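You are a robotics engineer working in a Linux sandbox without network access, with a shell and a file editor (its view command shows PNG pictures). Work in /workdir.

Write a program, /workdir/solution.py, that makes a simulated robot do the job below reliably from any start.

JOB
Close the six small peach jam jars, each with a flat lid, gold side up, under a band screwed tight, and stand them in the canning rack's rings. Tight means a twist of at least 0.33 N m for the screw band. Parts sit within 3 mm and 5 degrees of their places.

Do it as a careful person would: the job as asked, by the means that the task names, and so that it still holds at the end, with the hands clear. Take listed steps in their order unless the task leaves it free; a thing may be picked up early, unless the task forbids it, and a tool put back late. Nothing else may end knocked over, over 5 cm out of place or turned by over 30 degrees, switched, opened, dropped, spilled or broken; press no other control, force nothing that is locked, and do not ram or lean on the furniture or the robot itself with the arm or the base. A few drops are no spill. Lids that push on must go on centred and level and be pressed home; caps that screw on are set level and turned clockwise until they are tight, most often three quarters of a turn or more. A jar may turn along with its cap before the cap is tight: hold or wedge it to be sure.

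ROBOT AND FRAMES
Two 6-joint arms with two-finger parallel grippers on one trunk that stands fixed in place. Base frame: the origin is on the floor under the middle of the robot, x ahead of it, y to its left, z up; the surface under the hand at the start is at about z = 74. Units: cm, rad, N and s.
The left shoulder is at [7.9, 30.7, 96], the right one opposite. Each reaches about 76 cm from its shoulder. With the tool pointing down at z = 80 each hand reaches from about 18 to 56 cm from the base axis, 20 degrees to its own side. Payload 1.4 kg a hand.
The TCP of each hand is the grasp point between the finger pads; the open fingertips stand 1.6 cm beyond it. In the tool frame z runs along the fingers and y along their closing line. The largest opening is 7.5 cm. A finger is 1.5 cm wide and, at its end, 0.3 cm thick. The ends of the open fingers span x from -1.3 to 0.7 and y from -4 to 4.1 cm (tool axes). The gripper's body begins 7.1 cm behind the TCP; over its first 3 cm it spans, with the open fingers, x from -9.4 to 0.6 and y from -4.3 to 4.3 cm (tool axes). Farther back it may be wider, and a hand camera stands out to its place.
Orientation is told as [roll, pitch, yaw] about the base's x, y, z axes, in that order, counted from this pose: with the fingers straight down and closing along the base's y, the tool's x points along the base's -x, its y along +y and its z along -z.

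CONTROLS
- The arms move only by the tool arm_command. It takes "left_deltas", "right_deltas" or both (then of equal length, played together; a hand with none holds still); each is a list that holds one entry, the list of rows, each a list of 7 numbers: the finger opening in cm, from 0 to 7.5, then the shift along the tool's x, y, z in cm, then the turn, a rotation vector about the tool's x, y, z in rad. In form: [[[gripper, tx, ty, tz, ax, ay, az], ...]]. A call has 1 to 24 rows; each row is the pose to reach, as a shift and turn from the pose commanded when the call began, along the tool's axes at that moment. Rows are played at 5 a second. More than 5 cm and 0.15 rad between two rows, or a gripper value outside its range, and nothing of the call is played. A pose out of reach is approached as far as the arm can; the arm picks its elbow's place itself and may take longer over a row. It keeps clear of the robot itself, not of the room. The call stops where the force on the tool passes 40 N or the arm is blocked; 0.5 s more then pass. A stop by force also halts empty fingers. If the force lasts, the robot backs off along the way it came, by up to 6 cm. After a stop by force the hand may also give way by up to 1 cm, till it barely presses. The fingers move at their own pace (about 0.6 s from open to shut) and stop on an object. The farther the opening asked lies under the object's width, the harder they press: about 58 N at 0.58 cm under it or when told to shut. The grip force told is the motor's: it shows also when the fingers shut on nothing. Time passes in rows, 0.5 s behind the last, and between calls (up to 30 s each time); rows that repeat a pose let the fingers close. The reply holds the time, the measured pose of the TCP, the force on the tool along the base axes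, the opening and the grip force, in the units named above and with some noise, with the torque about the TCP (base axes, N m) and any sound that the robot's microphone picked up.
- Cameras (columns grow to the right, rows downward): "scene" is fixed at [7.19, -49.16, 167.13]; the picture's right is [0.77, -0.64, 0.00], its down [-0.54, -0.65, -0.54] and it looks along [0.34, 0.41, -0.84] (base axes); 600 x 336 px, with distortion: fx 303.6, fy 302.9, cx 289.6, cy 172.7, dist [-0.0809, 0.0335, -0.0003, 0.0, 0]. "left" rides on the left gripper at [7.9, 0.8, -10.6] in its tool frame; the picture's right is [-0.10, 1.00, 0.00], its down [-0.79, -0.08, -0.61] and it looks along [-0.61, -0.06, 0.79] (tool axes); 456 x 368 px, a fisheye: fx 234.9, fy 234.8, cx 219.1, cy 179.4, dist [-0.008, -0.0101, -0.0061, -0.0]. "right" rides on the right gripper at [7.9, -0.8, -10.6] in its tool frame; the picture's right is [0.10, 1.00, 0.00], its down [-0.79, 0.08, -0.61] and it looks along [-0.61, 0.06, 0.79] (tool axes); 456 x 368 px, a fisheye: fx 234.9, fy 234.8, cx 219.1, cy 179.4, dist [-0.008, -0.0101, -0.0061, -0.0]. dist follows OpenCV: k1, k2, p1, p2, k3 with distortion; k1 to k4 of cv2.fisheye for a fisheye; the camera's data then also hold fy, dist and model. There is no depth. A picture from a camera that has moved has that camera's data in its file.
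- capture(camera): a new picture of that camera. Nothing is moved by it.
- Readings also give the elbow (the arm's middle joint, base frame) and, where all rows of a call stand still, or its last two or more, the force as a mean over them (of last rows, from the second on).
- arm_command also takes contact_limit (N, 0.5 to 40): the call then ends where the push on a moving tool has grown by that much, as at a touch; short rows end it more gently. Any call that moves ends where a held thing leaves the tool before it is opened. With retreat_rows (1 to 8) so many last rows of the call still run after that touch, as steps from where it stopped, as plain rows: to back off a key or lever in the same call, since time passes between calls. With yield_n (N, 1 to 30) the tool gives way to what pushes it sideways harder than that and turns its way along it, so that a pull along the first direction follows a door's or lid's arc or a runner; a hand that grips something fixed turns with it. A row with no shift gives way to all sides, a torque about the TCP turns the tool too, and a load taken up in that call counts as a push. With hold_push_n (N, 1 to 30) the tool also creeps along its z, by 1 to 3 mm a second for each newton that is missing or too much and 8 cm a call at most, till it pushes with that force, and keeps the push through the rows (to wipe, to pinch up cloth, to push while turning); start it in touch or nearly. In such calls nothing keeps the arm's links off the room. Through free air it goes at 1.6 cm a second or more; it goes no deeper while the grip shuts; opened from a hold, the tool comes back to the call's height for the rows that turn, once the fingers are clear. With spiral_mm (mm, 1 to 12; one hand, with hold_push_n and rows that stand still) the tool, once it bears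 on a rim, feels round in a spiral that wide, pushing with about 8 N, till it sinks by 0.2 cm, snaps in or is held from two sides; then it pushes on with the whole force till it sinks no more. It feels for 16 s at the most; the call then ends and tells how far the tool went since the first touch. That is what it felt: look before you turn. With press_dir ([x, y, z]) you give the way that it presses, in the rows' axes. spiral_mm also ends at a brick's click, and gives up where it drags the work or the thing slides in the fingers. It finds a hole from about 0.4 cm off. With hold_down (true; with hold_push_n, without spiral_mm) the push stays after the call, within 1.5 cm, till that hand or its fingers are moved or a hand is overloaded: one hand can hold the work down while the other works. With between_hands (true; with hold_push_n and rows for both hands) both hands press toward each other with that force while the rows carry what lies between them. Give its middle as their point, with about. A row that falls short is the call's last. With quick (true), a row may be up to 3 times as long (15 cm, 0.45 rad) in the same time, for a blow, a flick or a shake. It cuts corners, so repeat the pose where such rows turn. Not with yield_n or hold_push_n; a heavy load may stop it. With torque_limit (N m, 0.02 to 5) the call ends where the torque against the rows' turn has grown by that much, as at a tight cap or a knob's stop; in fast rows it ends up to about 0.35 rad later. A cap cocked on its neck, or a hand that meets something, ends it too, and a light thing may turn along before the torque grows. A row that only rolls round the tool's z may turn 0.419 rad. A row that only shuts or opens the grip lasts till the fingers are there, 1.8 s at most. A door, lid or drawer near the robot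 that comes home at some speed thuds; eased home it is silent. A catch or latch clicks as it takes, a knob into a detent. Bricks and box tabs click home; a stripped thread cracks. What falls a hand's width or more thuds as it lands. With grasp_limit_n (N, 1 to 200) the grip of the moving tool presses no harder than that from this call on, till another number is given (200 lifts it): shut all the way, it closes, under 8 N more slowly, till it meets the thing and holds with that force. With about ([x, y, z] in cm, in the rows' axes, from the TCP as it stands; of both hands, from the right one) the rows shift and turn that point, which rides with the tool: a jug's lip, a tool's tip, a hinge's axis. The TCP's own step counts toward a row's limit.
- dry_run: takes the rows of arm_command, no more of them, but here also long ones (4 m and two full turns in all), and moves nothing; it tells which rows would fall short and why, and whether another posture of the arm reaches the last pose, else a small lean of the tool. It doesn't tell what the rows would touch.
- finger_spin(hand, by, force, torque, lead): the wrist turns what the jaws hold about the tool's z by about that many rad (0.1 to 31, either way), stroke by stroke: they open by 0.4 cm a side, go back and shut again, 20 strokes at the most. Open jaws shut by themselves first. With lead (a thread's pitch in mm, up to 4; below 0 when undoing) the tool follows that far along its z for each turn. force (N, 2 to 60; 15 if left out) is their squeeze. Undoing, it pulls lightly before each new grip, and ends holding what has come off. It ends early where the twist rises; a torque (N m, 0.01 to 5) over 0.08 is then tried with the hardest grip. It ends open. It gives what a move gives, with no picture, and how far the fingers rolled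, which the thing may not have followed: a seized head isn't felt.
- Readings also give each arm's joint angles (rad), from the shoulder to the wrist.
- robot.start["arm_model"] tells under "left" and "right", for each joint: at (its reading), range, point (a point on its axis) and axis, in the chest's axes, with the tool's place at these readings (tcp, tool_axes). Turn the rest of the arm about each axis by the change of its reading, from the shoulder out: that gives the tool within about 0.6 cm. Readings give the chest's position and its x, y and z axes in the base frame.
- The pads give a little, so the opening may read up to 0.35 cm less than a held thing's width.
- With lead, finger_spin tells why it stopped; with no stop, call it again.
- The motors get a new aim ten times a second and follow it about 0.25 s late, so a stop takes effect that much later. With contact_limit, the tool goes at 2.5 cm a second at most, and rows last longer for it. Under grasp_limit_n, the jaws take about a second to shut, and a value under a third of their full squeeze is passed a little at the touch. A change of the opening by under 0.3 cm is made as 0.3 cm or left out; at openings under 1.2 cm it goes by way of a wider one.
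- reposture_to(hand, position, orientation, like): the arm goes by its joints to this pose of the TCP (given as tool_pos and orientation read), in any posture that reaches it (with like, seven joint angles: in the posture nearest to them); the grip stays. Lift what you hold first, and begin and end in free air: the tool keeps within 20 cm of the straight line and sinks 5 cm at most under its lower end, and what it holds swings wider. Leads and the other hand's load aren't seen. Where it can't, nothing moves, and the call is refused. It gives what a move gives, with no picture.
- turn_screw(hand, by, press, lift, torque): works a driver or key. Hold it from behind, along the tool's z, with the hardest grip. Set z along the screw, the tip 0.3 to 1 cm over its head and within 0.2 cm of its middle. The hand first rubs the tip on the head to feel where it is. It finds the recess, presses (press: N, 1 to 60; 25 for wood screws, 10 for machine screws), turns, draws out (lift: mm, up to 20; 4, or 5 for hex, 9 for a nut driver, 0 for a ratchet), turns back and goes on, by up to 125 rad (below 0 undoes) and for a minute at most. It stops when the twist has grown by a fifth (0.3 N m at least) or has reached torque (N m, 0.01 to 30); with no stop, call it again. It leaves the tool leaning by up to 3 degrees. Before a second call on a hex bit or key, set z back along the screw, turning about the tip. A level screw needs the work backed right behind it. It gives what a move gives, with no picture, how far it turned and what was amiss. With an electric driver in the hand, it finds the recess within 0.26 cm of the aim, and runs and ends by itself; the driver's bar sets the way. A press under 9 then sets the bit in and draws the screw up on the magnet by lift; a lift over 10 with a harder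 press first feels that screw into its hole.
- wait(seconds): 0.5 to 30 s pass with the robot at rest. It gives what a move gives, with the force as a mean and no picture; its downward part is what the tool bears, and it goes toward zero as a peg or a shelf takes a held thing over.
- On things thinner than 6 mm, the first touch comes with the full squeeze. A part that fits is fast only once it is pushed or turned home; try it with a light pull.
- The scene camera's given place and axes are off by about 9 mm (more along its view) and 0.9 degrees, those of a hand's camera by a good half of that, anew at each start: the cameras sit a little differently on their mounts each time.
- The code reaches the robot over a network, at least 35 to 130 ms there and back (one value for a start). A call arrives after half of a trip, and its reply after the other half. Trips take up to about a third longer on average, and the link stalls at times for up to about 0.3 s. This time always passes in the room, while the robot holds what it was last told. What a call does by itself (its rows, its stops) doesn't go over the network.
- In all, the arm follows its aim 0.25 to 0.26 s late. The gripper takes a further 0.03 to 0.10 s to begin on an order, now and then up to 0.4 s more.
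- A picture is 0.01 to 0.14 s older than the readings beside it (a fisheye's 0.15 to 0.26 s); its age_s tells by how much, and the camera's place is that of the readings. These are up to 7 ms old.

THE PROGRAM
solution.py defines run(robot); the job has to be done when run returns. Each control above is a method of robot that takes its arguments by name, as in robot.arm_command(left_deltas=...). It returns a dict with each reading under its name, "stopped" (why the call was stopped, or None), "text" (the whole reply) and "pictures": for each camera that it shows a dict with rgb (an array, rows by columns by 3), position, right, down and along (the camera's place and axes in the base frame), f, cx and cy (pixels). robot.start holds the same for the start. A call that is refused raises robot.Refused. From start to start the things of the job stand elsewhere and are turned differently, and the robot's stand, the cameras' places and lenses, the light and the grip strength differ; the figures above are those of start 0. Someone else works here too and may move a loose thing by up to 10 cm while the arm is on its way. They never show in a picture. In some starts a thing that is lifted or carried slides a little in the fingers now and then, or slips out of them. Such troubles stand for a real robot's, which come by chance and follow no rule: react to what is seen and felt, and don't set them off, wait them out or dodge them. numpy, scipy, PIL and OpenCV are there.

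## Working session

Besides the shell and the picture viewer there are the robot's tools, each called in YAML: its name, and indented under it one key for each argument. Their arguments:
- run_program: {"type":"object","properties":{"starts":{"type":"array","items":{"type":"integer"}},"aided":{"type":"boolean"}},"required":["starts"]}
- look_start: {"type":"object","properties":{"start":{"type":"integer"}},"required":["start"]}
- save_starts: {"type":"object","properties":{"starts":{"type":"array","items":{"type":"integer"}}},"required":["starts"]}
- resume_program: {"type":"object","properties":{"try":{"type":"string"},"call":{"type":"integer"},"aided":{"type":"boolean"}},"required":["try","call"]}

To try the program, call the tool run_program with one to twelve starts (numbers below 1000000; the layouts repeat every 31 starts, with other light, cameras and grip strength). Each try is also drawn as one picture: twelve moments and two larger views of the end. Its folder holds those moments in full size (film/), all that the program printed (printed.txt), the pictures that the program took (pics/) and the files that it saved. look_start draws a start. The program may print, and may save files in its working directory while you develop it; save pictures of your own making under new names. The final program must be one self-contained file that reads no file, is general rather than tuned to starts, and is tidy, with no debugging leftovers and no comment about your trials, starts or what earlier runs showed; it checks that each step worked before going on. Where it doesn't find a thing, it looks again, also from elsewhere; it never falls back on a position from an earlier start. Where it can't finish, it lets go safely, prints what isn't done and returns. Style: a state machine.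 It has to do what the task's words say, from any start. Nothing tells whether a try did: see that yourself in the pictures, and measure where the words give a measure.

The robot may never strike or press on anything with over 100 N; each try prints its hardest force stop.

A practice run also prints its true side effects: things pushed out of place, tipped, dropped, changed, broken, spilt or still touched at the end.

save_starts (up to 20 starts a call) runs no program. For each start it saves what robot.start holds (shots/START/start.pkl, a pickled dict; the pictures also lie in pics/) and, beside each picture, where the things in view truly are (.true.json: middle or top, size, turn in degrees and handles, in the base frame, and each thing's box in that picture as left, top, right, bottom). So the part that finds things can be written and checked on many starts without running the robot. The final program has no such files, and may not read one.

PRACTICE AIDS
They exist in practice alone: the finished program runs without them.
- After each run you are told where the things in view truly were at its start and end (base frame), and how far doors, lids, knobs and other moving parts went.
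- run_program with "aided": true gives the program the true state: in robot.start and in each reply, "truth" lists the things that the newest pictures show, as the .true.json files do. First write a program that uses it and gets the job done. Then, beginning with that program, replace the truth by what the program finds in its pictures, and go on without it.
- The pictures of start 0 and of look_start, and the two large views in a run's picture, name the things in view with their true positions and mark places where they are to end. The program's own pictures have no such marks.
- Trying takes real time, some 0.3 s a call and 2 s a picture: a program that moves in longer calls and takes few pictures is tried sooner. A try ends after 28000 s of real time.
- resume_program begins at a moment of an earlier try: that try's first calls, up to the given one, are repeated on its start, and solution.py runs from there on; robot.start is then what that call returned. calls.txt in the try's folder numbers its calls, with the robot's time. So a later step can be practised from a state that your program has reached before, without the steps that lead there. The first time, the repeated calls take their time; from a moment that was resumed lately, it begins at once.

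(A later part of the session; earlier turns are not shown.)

```bash
cd /workdir; cat src/a_geometry.py src/b_vision.py
```

```text
import time
from contextlib import contextmanager
from dataclasses import dataclass
from itertools import islice, product

import cv2
import numpy as np
from scipy.optimize import least_squares
from scipy.spatial import cKDTree
from scipy.spatial.transform import Rotation

# ---------------------------------------------------------------- geometry (cm, rad)

HANDS = ("left", "right")
TOOL_DOWN = np.diag([-1.0, 1.0, -1.0])


def rot(vector):
    return cv2.Rodrigues(np.asarray(vector, float))[0]


def rotvec(R):
    return Rotation.from_matrix(R).as_rotvec()


def frame(R, p):
    T = np.eye(4)
    T[:3, :3], T[:3, 3] = R, p
    return T


def inverse(T):
    return frame(T[:3, :3].T, -T[:3, :3].T @ T[:3, 3])


def apply(T, points):
    return np.asarray(points, float) @ T[:3, :3].T + T[:3, 3]


def shifted(T, shift):
    return frame(T[:3, :3], T[:3, 3] + shift)


def raised(T, height):
    return shifted(T, [0.0, 0.0, height])


def upright(place):
    return frame(np.eye(3), place)


def turned(T, angle, centre):
    """T turned about the vertical through centre."""
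    R = rot([0, 0, angle])
    return frame(R @ T[:3, :3], centre + R @ (T[:3, 3] - centre))


def tool_axes(heading, lean=0.0, spin=0.0):
    """The tool pointing down, leant forward towards heading and spun clockwise about its own axis."""
    return rot([0, 0, heading]) @ rot([0, -lean, 0]) @ TOOL_DOWN @ rot([0, 0, spin])


def between(A, B, share):
    turn = rotvec(B[:3, :3] @ A[:3, :3].T)
    return frame(rot(turn * share) @ A[:3, :3], A[:3, 3] + (B[:3, 3] - A[:3, 3]) * share)


def gap(a, b):
    """The distance of two places seen from above."""
    return float(np.hypot(a[0] - b[0], a[1] - b[1]))


def circle(radius, z, count=72):
    a = np.arange(count) * 2 * np.pi / count
    return np.c_[radius * np.cos(a), radius * np.sin(a), np.full(count, z)]


# ---------------------------------------------------------------- kinematics

JOINTS = [0, 1, 3, 4, 5, 6]
SAG = np.radians([0.0, 0.035, 0.03, 0.3, 0.0, 0.0])     # give of the links, per N m
STIFFNESS = np.array([80.0, 80.0, 80.0, 10.0, 10.0, 10.0])   # of the motors, N m per rad
PINCH = np.array([-0.3, 0.0, 1.2])                      # between the fingertips, in the tool's frame
WEIGHTS = (12.0, 10.0, 4.0, 4.0, 7.0)                   # N, from the upper arm to the hand


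class Chain:
    """One arm's kinematics, both as the motors read it and as it truly stands."""

    def __init__(self, model, chest):
        self.zero = np.array(model["at"])[JOINTS]
        self.limits = np.array(model["range"])[JOINTS]
        self.points = apply(chest, np.array(model["point"])[JOINTS])
        axes = np.array(model["axis"])[JOINTS] @ chest[:3, :3].T
        self.axes = axes / np.linalg.norm(axes, axis=1)[:, None]
        U, _, V = np.linalg.svd(np.array(model["tool_axes"]).T)
        self.tool = chest @ frame(U @ V, model["tcp"])
        self.cross = np.array([np.cross(np.eye(3), a) for a in self.axes])
        self.offsets = np.zeros(6)
        self.base = np.eye(4)
        self.load = 0.0                 # N, the weight that the hand bears

    def links(self, q):
        """The tool's pose, and each joint's axis and place."""
        R, p = np.eye(3), np.zeros(3)
        axes, points = np.empty((6, 3)), np.empty((6, 3))
        for i, (K, angle) in enumerate(zip(self.cross, q - self.zero)):
            axes[i], points[i] = R @ self.axes[i], R @ self.points[i] + p
            R = R @ (np.eye(3) + np.sin(angle) * K + (1 - np.cos(angle)) * K @ K)
            p = points[i] - R @ self.points[i]
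        return frame(R, p) @ self.tool, axes, points

    def read_pose(self, q):
        return self.links(q)[0]

    def sag(self, q):
        T, axes, P = self.links(q)
        masses = np.array([(P[1] + P[2]) / 2, (P[2] + P[3]) / 2, P[3], P[4], *apply(T, [[-4, 0, -10], PINCH])])
        torque = np.zeros(6)
        for j in range(1, 4):
            lever = np.array([*WEIGHTS[j - 1:], self.load]) @ (masses[j - 1:] - P[j]) / 100
            torque[j] = axes[j, 1] * lever[0] - axes[j, 0] * lever[1]
        return SAG * torque

    def lead(self, q, push, twist):
        """How far beyond q the joints must be aimed for the fingertips to press down and twist clockwise."""
        T, axes, points = self.links(q)
        return -(push * np.cross(axes, apply(T, PINCH) - points)[:, 2] / 100 + twist * axes[:, 2]) / STIFFNESS

    def true_pose(self, q):
        return self.base @ self.read_pose(q + self.offsets + self.sag(q))

    def read_joints(self, goal, q, steps=30):
        """The joint readings that give this read pose, or None."""
        q = np.array(q, float)
        scale = np.array([1, 1, 1, 15, 15, 15.0])
        for _ in range(steps):
            T, axes, points = self.links(q)
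            error = scale * np.r_[goal[:3, 3] - T[:3, 3], cv2.Rodrigues(goal[:3, :3] @ T[:3, :3].T)[0].ravel()]
            if np.abs(error).max() < 0.003:
                return q
            J = scale[:, None] * np.vstack([np.cross(axes, T[:3, 3] - points).T, axes.T])
            step = np.linalg.solve(J.T @ J + 0.02 * np.eye(6), J.T @ error)
            q = np.clip(q + step * min(1.0, 0.5 / np.abs(step).max()), self.limits[:, 0] - 0.2, self.limits[:, 1] + 0.2)
        return None

    def true_joints(self, goal, q, margin=0.04):
        """The joint readings that truly put the tool at this pose, within the joints' ranges, or None."""
        q = self.read_joints(inverse(self.base) @ goal, q + self.offsets)
        if q is None:
            return None
        q = q - self.offsets
        q = q - self.sag(q)
        inside = np.all(q > self.limits[:, 0] + margin) and np.all(q < self.limits[:, 1] - margin)
        return q if inside and q[2] > 0.2 else None

    def heading_to(self, place):
        return float(np.arctan2(place[1] - self.points[0, 1], place[0] - self.points[0, 0]))

    def distance_to(self, place):
        return gap(place, self.points[0])

    def first_guess(self, goal):
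        """Joint angles near those of this pose, with the elbow up."""
        up = np.sign(self.axes[0, 2])
        heading = self.heading_to(goal[:3, 3])
        local = rot([0, 0, -heading]) @ goal[:3, :3]
        lean = np.arctan2(local[0, 2], -local[2, 2])
        spin = rotvec(tool_axes(0, lean).T @ local)[2]
        return np.array([up * heading, 0.45, 1.65, 1.05 - lean, 1.57, up * spin])


# ---------------------------------------------------------------- the things' shapes

TABLE = 74.0
RACK_FLOOR, PLATE = TABLE + 0.55, TABLE + 0.72      # where the jars stand, and where the rack's holes appear
HOLE_PITCH, HOLE_COUNT = 2.0, np.array([14, 9])


class Shape:
    """A round thing as circles (radius, height over its foot): those of its outline and of its bore."""

    def __init__(self, outline, bore=(), on_jar=False):
        self.outline = [circle(*c) for c in outline]
        self.bore = [circle(*c) for c in bore]
        self.on_jar = on_jar            # the outline's lower side merges with the jam, whose flanks count instead


JAR_HEIGHT, JAM_LEVEL, BAND_HEIGHT = 9.8, 9.15, 1.55
FLANK_RADIUS, FLANK_LEVELS = 2.92, np.arange(2.5, 7.3, 0.4)
JAR = Shape([(2.86, JAM_LEVEL)], on_jar=True)     # the glass hardly shows; the jam's top does
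LID_ON_JAR = Shape([(3.34, 9.84), (3.32, 10.0)], on_jar=True)
BAND_ON_JAR = Shape([(3.59, 9.85), (3.5, 10.15)], on_jar=True)
LID = Shape([(3.34, 0.22), (3.32, 0.38)])
BAND = Shape([(3.59, 0.1), (3.59, 1.25), (3.5, BAND_HEIGHT)], [(2.8, BAND_HEIGHT), (3.55, 0.0)])


# ---------------------------------------------------------------- pictures

class Picture:
    """A hand camera's picture, with the camera's true pose in the base frame."""

    def __init__(self, shot, pose=None, hidden=None):
        self.rgb = shot["rgb"]
        self.focal = np.array([shot["f"], shot["fy"]])
        self.centre = np.array([shot["cx"], shot["cy"]])
        self.dist = np.array(shot["dist"])
        U, _, V = np.linalg.svd(np.array([shot["right"], shot["down"], shot["along"]], float).T)
        self.read_pose = frame(U @ V, shot["position"])
        self.pose = self.read_pose if pose is None else pose
        rows, columns = np.indices(self.rgb.shape[:2])
        self.clear = np.hypot(columns - self.centre[0], rows - self.centre[1]) < 232
        if hidden is not None:
            self.clear &= ~hidden
        self.balance()

    def balance(self):
        """Colours relative to the table's, with their brightness, strength and redness."""
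        image = cv2.GaussianBlur(self.rgb.astype(np.float32), (0, 0), 0.5) + 4
        pixels = image[self.clear][::7]
        pixels = pixels[pixels.sum(1) > np.percentile(pixels.sum(1), 45)]
        tint = pixels[:, 2] / pixels[:, 0]
        white = np.median(pixels[tint >= np.percentile(tint, 45)], axis=0)
        self.balanced = (image / white).astype(np.float32)
        red, green, blue = np.moveaxis(self.balanced, 2, 0)
        self.bright = (red + green + blue) / 3
        self.colour = (red - blue) / (red + blue + 0.05)
        self.redness = (red - green) / (np.maximum(red - blue, 0) + 0.08)

    def bend(self, angle):
        return np.polyval([*self.dist[::-1], 1.0], angle * angle)

    def image_of(self, local):
        radius = np.hypot(local[..., 0], local[..., 1]) + 1e-9
        angle = np.minimum(np.arctan2(radius, local[..., 2]), 1.4)
        return local[..., :2] * (angle * self.bend(angle) / radius)[..., None] * self.focal + self.centre

    def project(self, points):
        return self.image_of(apply(inverse(self.pose), points))

    def on_plane(self, pixels, z):
        """Where the pixels' rays meet the level z; NaN for rays that look too flat."""
        flat = (np.asarray(pixels, float) - self.centre) / self.focal
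        radius = np.linalg.norm(flat, axis=-1, keepdims=True) + 1e-9
        angle = radius
        for _ in range(8):
            angle = radius / self.bend(angle)
        rays = np.concatenate([flat / radius * np.sin(angle), np.cos(angle)], axis=-1) @ self.pose[:3, :3].T
        drop = np.where(rays[..., 2:] < -0.25, rays[..., 2:], np.nan)
        return self.pose[:3, 3] + rays * (z - self.pose[2, 3]) / drop

    def sample(self, image, pixels, border=0.0):
        grid = np.asarray(pixels, np.float32)
        grid = grid.reshape(len(grid), -1, 2)
        values = cv2.remap(image.astype(np.float32), grid, None, cv2.INTER_LINEAR, borderValue=border)
        return values.reshape(np.shape(pixels)[:-1] + image.shape[2:])

    def sees(self, pixels):
        return self.sample(self.clear, pixels) > 0.99


def contour(picture, shape, pose):
    """The points of a thing that make its contour, with the directions that lead off it in the picture."""
    points, normals = [], []
    for circles, side in ((shape.outline, 1), (shape.bore, -1)):
        if not circles:
            continue
        drawn = [picture.project(apply(pose, c)) for c in circles]
        hull = cv2.convexHull(np.vstack(drawn).astype(np.float32))
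        for own, pixels in zip(circles, drawn):
            along = np.roll(pixels, -1, axis=0) - np.roll(pixels, 1, axis=0)
            normal = along[:, ::-1] * [1, -1] / (np.linalg.norm(along, axis=1)[:, None] + 1e-9)
            normal *= side * np.sign(np.sum(normal * (pixels - pixels.mean(0))))
            if side > 0:
                keep = [cv2.pointPolygonTest(hull, tuple(p), True) < 0.05 for p in pixels.tolist()]
            else:
                others = [d.astype(np.float32) for d in drawn if d is not pixels]
                keep = [all(cv2.pointPolygonTest(d, tuple(p), False) > 0 for d in others) for p in pixels.tolist()]
            if shape.on_jar:
                up = picture.project(apply(pose, own + [0, 0, 0.1])) - pixels
                keep = keep & (np.sum(normal * up, axis=1) > -0.1 * np.linalg.norm(up, axis=1))
            points.append(own[keep])
            normals.append(normal[keep])
    x, y, z = apply(inverse(pose), picture.pose[:3, 3])
    if shape.on_jar and np.hypot(x, y) > max(z - JAR_HEIGHT, 2 * FLANK_RADIUS):
        for side in (-1, 1):
            angle = np.arctan2(y, x) + side * np.arccos(FLANK_RADIUS / np.hypot(x, y))
            out = np.array([np.cos(angle), np.sin(angle), 0.0])
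            flank = FLANK_RADIUS * out + np.outer(FLANK_LEVELS, [0, 0, 1])
            normal = picture.project(apply(pose, flank + 0.1 * out)) - picture.project(apply(pose, flank))
            points.append(flank)
            normals.append(normal / np.linalg.norm(normal, axis=1)[:, None])
    return np.vstack(points), np.vstack(normals)


def find_edges(picture, pixels, normals, reach):
    """Along each normal: how far off the thing's edge is, whether it is distinct, and whether it is in view.

    From afar the edge is where the thing's colour ends; close up it is the last step before an even
    background, which a highlight on the rim does not mislead."""
    steps = np.arange(-reach - 2, reach + 5.51, 0.5)
    count = len(steps) - 15
    offsets = steps[4:4 + count]
    lines = pixels[:, None] + steps[:, None] * normals[:, None]
    seen = picture.sees(lines)
    usable = seen[:, :count] & seen[:, 8:8 + count]
    rgb = picture.sample(picture.balanced, lines)
    change = (rgb[:, 5:-3] - rgb[:, 3:-5]) + 0.5 * (rgb[:, 6:-2] - rgb[:, 2:-6])
    if reach > 3:
        colour = picture.sample(picture.colour, lines)
        inside, outside = colour[:, :count], colour[:, 8:8 + count]
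        step = change[:, :count, 2]
        usable &= (inside > 0.08) & (inside > outside + 0.02) & (step > 0.1 * (rgb[:, 4:4 + count, 2] + 0.25))
        merit = step
    else:
        size = np.linalg.norm(change, axis=-1)
        step = size[:, :count]
        merit = step / (np.max([size[:, k:k + count] for k in (4, 5, 6, 7)], axis=0) + 0.06)
        usable &= (step > 0.07) & (merit > 0.7)
    usable[:, 1:-1] &= (step[:, 1:-1] >= step[:, :-2]) & (step[:, 1:-1] >= step[:, 2:])
    best = 1 + np.argmax((np.where(usable, merit, 0) * np.exp(-0.5 * (offsets / (1.2 * reach)) ** 2))[:, 1:-1], axis=1)
    index = np.arange(len(pixels))
    before, peak, after = (step[index, best + k] for k in (-1, 0, 1))
    fine = np.clip(0.5 * (after - before) / np.maximum(2 * peak - before - after, 1e-6), -1, 1)
    return offsets[best] + 0.5 * fine, usable[index, best], seen[:, 4 + count // 2]


class Fit:
    """A thing's pose from its contour, with the shares of the contour that are in view and that agree."""

    def __init__(self, pose, seen, support, spread):
        self.pose, self.seen, self.support, self.spread = pose, seen, support, spread
        self.place = pose[:3, 3]
        self.tilt = float(np.arccos(np.clip(pose[2, 2], -1, 1)))


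def fit_shape(picture, shape, start, reach=6.0, height=0.1, tilt=1e-4):
    """Fit a shape's contour to the picture; height and tilt tell how far these may be from the start's."""
    state = np.zeros(5)

    def placed(x):
        return frame(rot([x[3], x[4], 0]) @ start[:3, :3], start[:3, 3] + x[:3])

    for span, freedom in ((reach, 0.05), (max(reach / 2, 3.0), 0.1), (3.0, 0.3), (3.0, 1.0), (2.0, 1.0)):
        prior = 1 / np.array([5.0, 5.0, height * freedom, tilt * freedom, tilt * freedom])
        points, normals = contour(picture, shape, placed(state))
        pixels = picture.project(apply(placed(state), points))
        offsets, distinct, seen = find_edges(picture, pixels, normals, span)
        if distinct.sum() < 10:
            return Fit(placed(state), seen.mean(), 0.0, 9.0)
        J = np.stack([np.sum((picture.project(apply(placed(state + d), points)) - pixels) * normals, axis=1) / 1e-3
                      for d in 1e-3 * np.eye(5)], axis=1)
        step = np.zeros(5)
        for width in (span, span / 2, span / 4, 0.5, 0.5):
            weight = distinct / (1 + ((offsets - J @ step) / max(width, 0.5)) ** 2) ** 2
            normal = J.T @ (J * weight[:, None]) + np.diag(prior ** 2)
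            step = np.linalg.solve(normal, J.T @ (weight * offsets) - prior ** 2 * state)
        state += step
    agree = distinct & (np.abs(offsets - J @ step) < 0.8)
    spread = float(np.sqrt(np.linalg.eigvalsh(np.linalg.inv(normal)[:2, :2]).max()))
    return Fit(placed(state), seen.mean(), agree.sum() / max(seen.sum(), 1), spread)


def dark_spots(picture):
    """Small dark spots on a light ground: their pixels, and their places if they are the rack's holes."""
    grey = cv2.GaussianBlur(picture.bright, (0, 0), 0.35)
    ground = cv2.morphologyEx(grey, cv2.MORPH_CLOSE, cv2.getStructuringElement(cv2.MORPH_ELLIPSE, (15, 15)))
    depth = (ground - grey) / (ground + 0.03)
    spots = []
    count, labels, boxes, _ = cv2.connectedComponentsWithStats(((depth > 0.27) & (ground > 0.35) & picture.clear).astype(np.uint8))
    for i in range(1, count):
        x, y, w, h, area = boxes[i]
        if 3 <= area <= 170 and area >= 0.5 * w * h and max(w, h) <= min(17, 3 * min(w, h)) and min(x, y) >= 2:
            window = np.s_[y - 2:y + h + 2, x - 2:x + w + 2]
            own = cv2.dilate((labels[window] == i).astype(np.uint8), np.ones((3, 3), np.uint8))
            m = cv2.moments(np.clip(depth[window] - 0.14, 0, 0.3) * own)
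            spots.append((x - 2 + m["m10"] / m["m00"], y - 2 + m["m01"] / m["m00"]))
    pixels = np.array(spots).reshape(-1, 2)
    places = picture.on_plane(pixels, PLATE)
    return pixels[np.isfinite(places[:, 0])], places[np.isfinite(places[:, 0])]


def find_holes(picture):
    """The rack's holes in view: their pixels, their whole-numbered places in the grid, and the grid's turn."""
    pixels, places = dark_spots(picture)
    places = places[:, :2]
    if len(places) < 20:
        return None
    distances, nearest = cKDTree(places).query(places, 5)
    arms = places[nearest[:, 1:]] - places[:, None]
    phase = np.exp(4j * np.arctan2(arms[..., 1], arms[..., 0])).mean(axis=1)
    squareness = np.abs(phase) - np.abs(distances[:, 1:] / HOLE_PITCH - 1).max(axis=1)
    best = None
    for seed in np.argsort(-squareness)[:6]:
        if squareness[seed] < 0.55:
            break
        turn = np.angle(phase[seed]) / 4
        grid = (places - places[seed]) @ rot([0, 0, turn])[:2, :2] / distances[seed, 1:].mean()
        taken = np.zeros(len(places), bool)
        for radius in (1.5, 2.3, 3.2, 4.5, 6.5, 9, 17, 17):
            whole = np.round(grid)
            taken = (np.abs(grid - whole).max(axis=1) < (0.25 if radius < 3 else 0.14)) & (np.hypot(*whole.T) < radius)
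            if taken.sum() < 4:
                break
            H = cv2.findHomography(places[taken], whole[taken])[0] if taken.sum() >= 12 else None
            if H is None:
                flat = np.c_[places, np.ones(len(places))]
                grid = flat @ np.linalg.lstsq(flat[taken], whole[taken], rcond=None)[0]
            else:
                grid = cv2.perspectiveTransform(places[None], H)[0]
        neighbours = cKDTree(whole[taken]).query_ball_point(whole, 1.5, return_length=True)
        taken &= neighbours >= 3
        if taken.sum() >= 20 and (best is None or taken.sum() > len(best[0])):
            best = pixels[taken], whole[taken].astype(int), turn
    return best


def find_fingertips(grey, guesses):
    """The pixels of the dark fingertips near the guessed ones."""
    tips = []
    for u, v in np.round(guesses).astype(int):
        window = cv2.resize(grey[v - 32:v + 40, u - 36:u + 36], None, fx=4, fy=4, interpolation=cv2.INTER_CUBIC)
        level = (np.percentile(window[-60:], 8) + np.percentile(window, 70)) / 2
        _, labels, boxes, _ = cv2.connectedComponentsWithStats((window < level).astype(np.uint8))
        rows, columns = np.nonzero(labels == 1 + np.argmax(boxes[1:, 4]))
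        end = rows < rows.min() + 16
        tips.append([u - 36.375 + columns[end].mean() / 4, v - 32.375 + rows[end].mean() / 4])
    return np.array(tips)
```

```bash
cd /workdir; cat src/c_arm.py src/d_things.py
```

```text
# ---------------------------------------------------------------- one arm

OPEN = 7.5
BASE_PITCH = -0.015      # the arms' feet usually stand tilted back by this much
FINGERTIPS = np.array([[0.63, -3.86, 1.12], [0.63, 3.86, 1.12]])    # their corners seen by the camera


class Setback(Exception):
    """A step did not work; the state machine looks again and decides anew."""


class Arm:
    """An arm with its camera. Poses are true ones, as far as the calibration knows them."""

    def __init__(self, link, name):
        self.link, self.name = link, name
        start = link.reply
        chest = frame(np.array(start["chest axes"]).T, start["chest position"])
        self.chain = Chain(start["arm_model"][name], chest)
        self.read_mount = inverse(self.read_pose) @ Picture(start["pictures"][name]).read_pose
        self.mount = self.read_mount
        self.hidden = None
        self.opening = OPEN
        self.aim = None                 # the commanded pose, while the hand presses
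        self.hold = None
        self.rack_views = []
        self.greys = []

    def reading(self, what):
        return self.link.reply[f"{self.name}_{what}"]

    @property
    def read_pose(self):
        R = Rotation.from_euler("xyz", self.reading("orientation")).as_matrix()
        return frame(R @ TOOL_DOWN, self.reading("tool_pos"))

    @property
    def joints(self):
        read = np.array(self.reading("joint angles"))[JOINTS]
        fine = self.chain.read_joints(self.read_pose, read)
        return read if fine is None else fine

    @property
    def pose(self):
        return self.chain.true_pose(self.joints)

    @property
    def width(self):
        return self.reading("finger_gap")

    @property
    def force(self):
        return np.array(self.reading("contact_force"))

    def look(self):
        time.sleep(0.5)                 # pictures are older than the readings, so the arm must have come to rest
        picture = Picture(self.link.call("capture", camera=self.name)["pictures"][self.name], hidden=self.hidden)
        picture.joints = self.joints
        picture.tool = self.chain.true_pose(picture.joints)
        picture.pose = picture.tool @ self.mount
        return picture

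    def reaches(self, *poses, margin=0.06, bend=0.3):
        """Whether the arm gets to these poses in turn, clear of its joints' ends and with its elbow this bent."""
        q = self.chain.first_guess(poses[0])
        for T in poses:
            q = self.chain.true_joints(T, q, margin)
            if q is None or q[2] < bend:
                return False
        return True

    def swing(self, A, B, share):
        """A pose on the way from A to B that goes round the shoulder and keeps the wrist unwound."""
        shoulder = self.chain.points[0]
        a, b = self.chain.heading_to(A[:3, 3]), self.chain.heading_to(B[:3, 3])
        start, end = (np.arctan2(*(rot([0, 0, -h]) @ T[:3, 1] * [-1, 1, 0])[:2]) for T, h in ((A, a), (B, b)))
        T = between(A, turned(turned(B, start - end, B[:3, 3]), a - b, shoulder), share)
        return turned(turned(T, (end - start) * share, T[:3, 3]), (b - a) * share, shoulder)

    def leg(self, A, B, speed, straight=False):
        """Rows from A to B that start and end gently, at up to speed cm a row."""
        way = (lambda s: between(A, B, s)) if straight else (lambda s: self.swing(A, B, s))
        marks = [way(s) for s in np.linspace(0, 1, 5)]
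        length = sum(np.linalg.norm(Q[:3, 3] - P[:3, 3]) for P, Q in zip(marks, marks[1:]))
        turn = sum(np.linalg.norm(rotvec(Q[:3, :3] @ P[:3, :3].T)) for P, Q in zip(marks, marks[1:]))
        cruise = int(np.ceil(max(length / speed, turn / 0.125, 1e-3)))
        paces = np.array([0.3, 0.7] + [1.0] * (cruise - 2) + [0.7, 0.3] if cruise > 1 else [0.6, 0.4])
        return [way(s) for s in np.cumsum(paces) / paces.sum()]

    def play(self, poses, push=None, twist=0.0, load=None, **limit):
        """Follow the poses row by row; tells whether the given limit ended the move.

        The soft joints are aimed beyond the poses, so that they bear the load (N) and the fingertips press
        straight down with push (N, one number or one for each pose) and twist clockwise (N m)."""
        chain, q = self.chain, self.joints
        origin = chain.read_pose(q + chain.lead(q, -chain.load, 0.0)) if self.aim is None else self.aim
        load = chain.load if load is None else load
        loads = np.interp(np.arange(len(poses)), [-1, min(3, len(poses) - 1)], [chain.load, load])
        aims = []
        for T, force, chain.load in zip(poses, np.zeros(len(poses)) + (0.0 if push is None else push), loads):
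            q = chain.true_joints(T, q, margin=0.0)
            if q is None:
                raise Setback(f"a pose is out of the {self.name} arm's reach")
            aims.append(chain.read_pose(q + chain.lead(q, force - chain.load, twist)))
        for first in range(0, len(aims), 24):
            steps = [inverse(origin) @ T for T in aims[first:first + 24]]
            self.aim = None
            if self.rows([[*D[:3, 3], *rotvec(D[:3, :3])] for D in steps], **limit):
                return True
            origin = aims[first + len(steps) - 1]
        self.aim = None if push is None else origin
        return False

    def rows(self, rows, **options):
        rows = [[float(v) for v in (self.opening, *row)] for row in rows]
        stopped = self.link.call("arm_command", **{f"{self.name}_deltas": [rows]}, **options)["stopped"]
        if stopped and not ("torque_limit" in options and "torque" in stopped):
            raise Setback(stopped)
        return bool(stopped)

    def path(self, start, goals, speed, straight=False):
        poses = []
        for goal in goals:
            poses += self.leg(start, goal, speed, straight)
            start = goal
        return poses

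    def move(self, *goals, speed=3.5, straight=False, **options):
        self.play(self.path(self.pose, goals, speed, straight) + [goals[-1]], **options)

    def is_at(self, goal, within):
        error = inverse(self.pose) @ goal
        return np.all(np.abs(error[:3, 3]) < within) and np.linalg.norm(rotvec(error[:3, :3])) < 0.015

    def settle(self, goal, within, tries=4):
        """Creep to the goal until the tool is this near it along each of its axes; tells whether it is."""
        for _ in range(tries):
            if self.is_at(goal, within):
                return True
            self.play(self.leg(self.pose, goal, 1.0, straight=True))
            self.check_free()
        return self.is_at(goal, within)

    def descend(self, goal, step):
        """Go straight down to the goal in short steps, each of which mends the drift of the last."""
        height = self.pose[2, 3] - goal[2, 3]
        for rest in np.linspace(height, 0, max(int(np.ceil(height / step)), 1) + 1)[1:]:
            self.play(self.leg(self.pose, raised(goal, rest), 0.6, straight=True))
            self.check_free()

    def check_free(self):
        if np.linalg.norm(self.force + [0, 0, self.chain.load]) > 7.0:
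            raise Setback(f"the {self.name} hand has met something")

    def grip(self, opening, force=200):
        self.opening = opening
        self.rows([[0.0] * 6] * 2, grasp_limit_n=force)

    # ---- calibration on the rack's grid of holes

    def note_rack(self, picture):
        """Keep what a picture tells of the camera's pose over the rack's grid."""
        self.greys.append(picture.bright)
        found = find_holes(picture)
        if found is None:
            return None
        pixels, cells, turn = found
        holes = np.c_[cells * HOLE_PITCH, np.zeros(len(cells))]
        R = rot([0, 0, turn])
        guess = inverse(frame(R, np.mean(picture.on_plane(pixels, PLATE) - holes @ R.T, axis=0))) @ picture.pose

        def moved(x):
            return guess @ frame(rot(x[3:]), x[:3])

        fit = least_squares(lambda x: (picture.image_of(apply(inverse(moved(x)), holes)) - pixels).ravel(),
                            np.zeros(6), loss="soft_l1", f_scale=0.3)
        if np.median(np.abs(fit.fun)) > 0.25:
            return None
        camera = moved(fit.x)
        self.rack_views.append((picture.joints, camera, holes))
        return apply(picture.pose @ inverse(camera), holes)

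    def calibrate(self, picture):
        """Fit the joints' offsets, the base and the camera's mount; returns the rack's pose, or None."""
        grey = np.median(self.greys, axis=0)
        tips = find_fingertips(grey, picture.image_of(apply(inverse(self.read_mount), FINGERTIPS)))
        chain, views = self.chain, self.rack_views
        prior = np.r_[np.radians([0.3, 0.4, 2.5, 2.0, 2.5]), [0.5] * 3, [0.007] * 3, 0.6, 0.004, 0.008, 9, 9, 1]
        first = chain.true_pose(views[0][0]) @ self.mount @ inverse(views[0][1])
        first = frame(rot([0, 0, rotvec(first[:3, :3])[2]]), [*first[:2, 3], PLATE])

        def adopt(x):
            chain.offsets = np.r_[0.0, x[:5]]
            self.mount = frame(rot(x[8:11]) @ self.read_mount[:3, :3], self.read_mount[:3, 3] + x[5:8])
            R = rot([x[12], x[13] + BASE_PITCH, 0])
            chain.base = frame(R, chain.points[0] - R @ chain.points[0] + [0, 0, x[11]])
            return frame(rot([0, 0, x[16]]) @ first[:3, :3], first[:3, 3] + [x[14], x[15], 0])

        def align(grid):
            """For each view, the whole steps and quarter turns that lay its holes on the common grid."""
            shifts = []
            for q, camera, holes in views:
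                seen = inverse(grid) @ chain.true_pose(q) @ self.mount @ inverse(camera)
                R = rot([0, 0, np.round(rotvec(seen[:3, :3])[2] / (np.pi / 2)) * np.pi / 2])
                middle = holes.mean(axis=0)
                steps = np.round((apply(seen, middle) - R @ middle) / HOLE_PITCH) * [1, 1, 0]
                shifts.append(frame(R, steps * HOLE_PITCH))
            return shifts

        def errors(x, shifts, trust):
            grid, found = adopt(x), []
            for (q, camera, holes), shift in zip(views, shifts):
                E = inverse(chain.true_pose(q)) @ grid @ shift @ camera @ inverse(self.mount)
                found.append(np.r_[trust * E[:3, 3] / 0.06, cv2.Rodrigues(E[:3, :3])[0].ravel() / 0.002])
            fingers = (picture.image_of(apply(inverse(self.mount), FINGERTIPS)) - tips).ravel() / 0.25
            return np.concatenate([*found, fingers, x / prior])

        x = np.zeros(len(prior))
        for trust in (0.0, 0.3, 1.0):
            shifts = align(adopt(x))
            fit = least_squares(errors, x, args=(shifts, trust), loss="soft_l1", f_scale=2, x_scale=prior, max_nfev=12)
            x = fit.x
        self.misfit = float(np.sqrt(np.mean(fit.fun[:-len(prior)] ** 2)))
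        self.hidden = gripper_mask(grey, tips)
        grid = adopt(x)
        rack = rack_in_grid(np.vstack([apply(shift, view[2]) for view, shift in zip(views, shifts)]))
        return None if rack is None or self.misfit > 2.5 else grid @ rack


def gripper_mask(grey, tips):
    """The pixels that the open hand hides, from the median of its pictures."""
    u, v = np.round(tips.mean(axis=0)).astype(int)
    level = (np.median(grey[v + 130:v + 170, u - 40:u + 40]) + np.median(grey[v - 60:v + 40, u - 30:u + 30])) / 2
    dark = grey < level
    dark[:int(tips[:, 1].min()) - 4] = False
    dark[v + 135:] = True
    _, labels = cv2.connectedComponents(dark.astype(np.uint8))
    return cv2.dilate((labels == labels[-1, u]).astype(np.uint8), np.ones((5, 5), np.uint8)) > 0


def rack_in_grid(holes):
    """The rack's pose in a grid of which these holes were seen, or None if they leave it open."""
    cells = np.round(holes[:, :2] / HOLE_PITCH).astype(int)
    options = []
    for size, turn in ((HOLE_COUNT, 0.0), (HOLE_COUNT[::-1], np.pi / 2)):
        middle = np.median(cells, axis=0).astype(int) - size // 2
        for step in np.ndindex(13, 13):
            low = middle + np.array(step) - 6
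            inside = np.all((cells >= low) & (cells < low + size), axis=1).sum()
            options.append((inside, *(low + (size - 1) / 2) * HOLE_PITCH, turn))
    (count, x, y, turn), (second, *_) = sorted(options, reverse=True)[:2]
    return frame(rot([0, 0, turn]), [x, y, 0]) if count >= second + 3 and count > 0.9 * len(cells) else None


class Link:
    """The robot, with its newest readings."""

    def __init__(self, robot):
        self.robot, self.reply = robot, dict(robot.start)

    def call(self, control, **arguments):
        try:
            reply = getattr(self.robot, control)(**arguments)
        except self.robot.Refused as refusal:
            raise Setback(f"{control} was refused: {refusal}") from None
        self.reply.update(reply)
        return reply


# ---------------------------------------------------------------- finding the things

BOARD, POST = TABLE + 1.0, TABLE + 1.8      # the tops of the lids' board and of its posts
LEDGE_LEVELS = (80.0, 86.5)                 # the plate that bears the arms may reach over the table
CENTRED = 0.17                              # a jar this near its ring's middle is left alone
CELL = 0.4
AREA = np.stack(np.meshgrid(np.arange(10, 90, CELL), np.arange(-68, 86, CELL), [0.0], indexing="ij"), -1)[:, :, 0]


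def ramp(values, low, high):
    return np.clip((values - low) / (high - low), 0, 1)


def jam_paint(picture):
    return ramp(picture.colour, 0.25, 0.45) * ramp(picture.redness, 0.36, 0.44)


def gold_paint(picture):
    return ramp(picture.colour, 0.24, 0.38) * ramp(picture.redness, 0.44, 0.38)


def brass_paint(picture):
    return ramp(picture.colour, 0.07, 0.2) * ramp(picture.redness, 0.5, 0.42)


@dataclass(eq=False)
class Kind:
    """How a sort of thing looks and how it is held."""
    name: str
    shape: Shape
    paint: object       # marks the pixels that have its colour
    painted: tuple      # the radii between which its top has that colour
    feet: tuple         # the levels on which it may stand
    radius: float
    height: float
    tip: float          # the fingertips' height over its foot when it is gripped
    hover: float        # the hand waits this far above that for a last look
    squeeze: float
    weight: float


OPEN_JAR = Kind("open jar", JAR, jam_paint, (0, 2.6), (TABLE,), 3.35, JAR_HEIGHT, 5.9, 5.2, 200, 4.2)
LIDDED_JAR = Kind("jar with a lid", LID_ON_JAR, gold_paint, (0, 3.1), (TABLE,), 3.35, 10.0, 5.9, 5.4, 200, 4.2)
CLOSED_JAR = Kind("closed jar", BAND_ON_JAR, gold_paint, (0, 3.3), (TABLE, RACK_FLOOR), 3.62, 10.2, 8.4, 2.4, 200, 4.3)
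FLAT_LID = Kind("lid", LID, gold_paint, (0, 3.1), (POST, TABLE), 3.35, 0.4, -0.5, 2.0, 12, 0.0)
SCREW_BAND = Kind("band", BAND, brass_paint, (2.9, 3.6), (TABLE,), 3.62, BAND_HEIGHT, 0.35, 1.8, 40, 0.0)
JARS = (OPEN_JAR, LIDDED_JAR, CLOSED_JAR)
KINDS = (*JARS, FLAT_LID, SCREW_BAND)


@dataclass(eq=False)
class Thing:
    kind: Kind
    place: np.ndarray       # the middle of its foot
    tight: bool = False
    off: np.ndarray = None  # how far it was seen to stand from the middle of its ring
    troubles: int = 0

    @property
    def top(self):
        return self.place + [0, 0, self.kind.height]

    @property
    def centred(self):
        return self.off is not None and np.hypot(*self.off[:2]) < CENTRED


def suggestions(picture, kind, foot):
    """The places where the picture's colours suggest a thing of this kind."""
    level = foot + kind.shape.outline[-1][0, 2]
    points = AREA + [0, 0, level]
    pixels = picture.project(points)
    near = np.linalg.norm(points - picture.pose[:3, 3], axis=-1) < 2.5 * (picture.pose[2, 3] - level)
    paint = (picture.sample(kind.paint(picture), pixels) - 0.5) * (picture.sees(pixels) & near)
    radius = np.hypot(*np.mgrid[-13:14, -13:14]) * CELL
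    low, high = kind.painted
    own = (radius >= low) & (radius <= high)
    others = [zone / zone.sum() for zone in (abs(radius - high - 1.15) < 0.45, radius < low - 1.3) if zone.any()]
    score = cv2.filter2D(paint.astype(np.float32), -1, (own / own.sum() - np.mean(others, axis=0)).astype(np.float32))
    return AREA[(score > 0.35) & (score >= cv2.dilate(score, np.ones((9, 9), np.uint8)))] + [0, 0, foot]


def paint_share(picture, kind, place):
    """How much of the thing's top has its colour, or None if it is not in view."""
    pixels = picture.project(place + circle(kind.painted[1] - 0.4, kind.shape.outline[-1][0, 2], 24))
    seen = picture.sees(pixels)
    return picture.sample(kind.paint(picture), pixels)[seen].mean() if seen.mean() > 0.6 else None


def find_jam(picture, place):
    """A jar's place, mended sideways by the jam that shows through its glass; None if it is not about there."""
    side = np.cross([0, 0, 1], picture.pose[:3, 3] - place)
    side /= np.linalg.norm(side)
    steps, shifts = np.arange(-6.0, 6.01, 0.05), np.arange(-1.5, 1.51, 0.05)
    jam = ramp(picture.colour, 0.12, 0.32) * ramp(picture.redness, 0.34, 0.42) * ramp(picture.redness, 0.8, 0.65)
    across = place + steps[:, None, None] * side + np.outer(np.arange(3.0, 6.1, 0.5), [0, 0, 1])
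    profile = picture.sample(jam, picture.project(across)).mean(axis=1)
    beyond = np.abs(steps - shifts[:, None]) - 3.1
    flanks = -beyond * np.exp(-(beyond / 0.8) ** 2)
    match = flanks @ profile / np.maximum(flanks, 0).sum(axis=1)
    return place + side * shifts[np.argmax(match)] if match.max() > 0.4 else None


def sight_things(picture):
    """What a picture may show: each a kind, a level, a place and a merit."""
    for kind in KINDS:
        for foot in kind.feet:
            for place in suggestions(picture, kind, foot):
                fit = fit_shape(picture, kind.shape, upright(place), reach=5.0, height=0.02)
                if fit.support > 0.55 and fit.seen > 0.6:
                    nearness = 30 / np.linalg.norm(fit.place - picture.pose[:3, 3])
                    yield kind, foot, fit.place, (fit.support - 0.53) * fit.seen * nearness ** 2


def find_things(pictures, sightings):
    """The things on which the pictures agree, the surest first."""
    claims = []
    for kind, foot, place, _ in sightings:
        places, merits = zip(*[(p, m) for k, f, p, m in sightings if k is kind and f == foot and gap(p, place) < 1.2])
        claims.append((sum(merits), Thing(kind, np.r_[np.average(places, axis=0, weights=merits)[:2], foot])))
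    things = []
    for merit, thing in sorted(claims, key=lambda claim: -claim[0]):
        if merit < 0.1 or any(gap(thing.place, other.place) < 5.5 for other in things):
            continue
        if thing.kind in JARS:
            shares = [paint_share(p, thing.kind, thing.place) for p in pictures if gap(p.pose[:3, 3], thing.place) < 42]
            shares = [share for share in shares if share is not None]
            if not shares or np.mean(np.array(shares) > 0.5) < 0.6:
                continue
        things.append(thing)
    return things


def rack_holes(picture):
    found = find_holes(picture)
    return np.empty((0, 3)) if found is None else picture.on_plane(found[0], PLATE)


def hole_errors(rack, places):
    """How far each place lies from the nearest hole of a rack at this pose."""
    cells = apply(inverse(rack), places)[:, :2] / HOLE_PITCH + (HOLE_COUNT - 1) / 2
    return (cells - np.clip(np.round(cells), 0, HOLE_COUNT - 1)) * HOLE_PITCH @ rack[:3, :2].T


def is_astray(rack, holes):
    return len(holes) > 0 and np.mean(np.linalg.norm(hole_errors(rack, holes), axis=1) > 0.7) > 0.15


def rack_shift(picture, rack, near):
    """How far the holes round a place appear from where they belong, or None if too few of them show."""
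    places = dark_spots(picture)[1]
    errors = hole_errors(rack, places[np.linalg.norm(places - near, axis=1) < 13.0])
    errors = errors[np.linalg.norm(errors, axis=1) < 0.7]
    if len(errors) < 5:
        return None
    agreeing = errors[np.linalg.norm(errors - np.median(errors, axis=0), axis=1) < 0.2]
    return agreeing.mean(axis=0) if len(agreeing) >= max(5, 0.6 * len(errors)) else None


def find_rack(views):
    """The rack's pose from the holes seen in several views, or None."""
    holes = max(views, key=len)
    distances, nearest = cKDTree(holes).query(holes, 3)
    steps = (holes[nearest[:, 1:]] - holes[:, None])[distances[:, 1:] < 1.2 * HOLE_PITCH]
    R = rot([0, 0, np.angle(np.exp(4j * np.arctan2(steps[:, 1], steps[:, 0])).mean()) / 4])
    phase = np.angle(np.exp(2j * np.pi * (holes @ R)[:, :2] / HOLE_PITCH).mean(axis=0))
    grid = frame(R, R @ [*phase * HOLE_PITCH / (2 * np.pi), PLATE])
    rack = rack_in_grid(apply(inverse(grid), np.vstack(views)))
    return None if rack is None else grid @ rack


def find_ledge(picture):
    """How far forward the dark plate under the arms reaches, from a picture taken above its edge."""
    xs, ys = np.arange(12.0, 21.0, 0.1), picture.pose[1, 3] + np.arange(-16.0, 16.0)
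    reaches = []
    for z in LEDGE_LEVELS:
        pixels = picture.project(np.stack(np.meshgrid(xs, ys, [z]), -1)[:, :, 0])
        seen = picture.sees(pixels)
        bright = np.log(picture.sample(picture.bright, pixels) + 0.05)
        step = ((bright[:, 4:] - bright[:, :-4]) * (seen[:, 4:] & seen[:, :-4])).sum(axis=0)
        reaches.append(xs[2 + np.argmax(step)])
    return float(np.clip(min(reaches), 14.5, 18.5))
```

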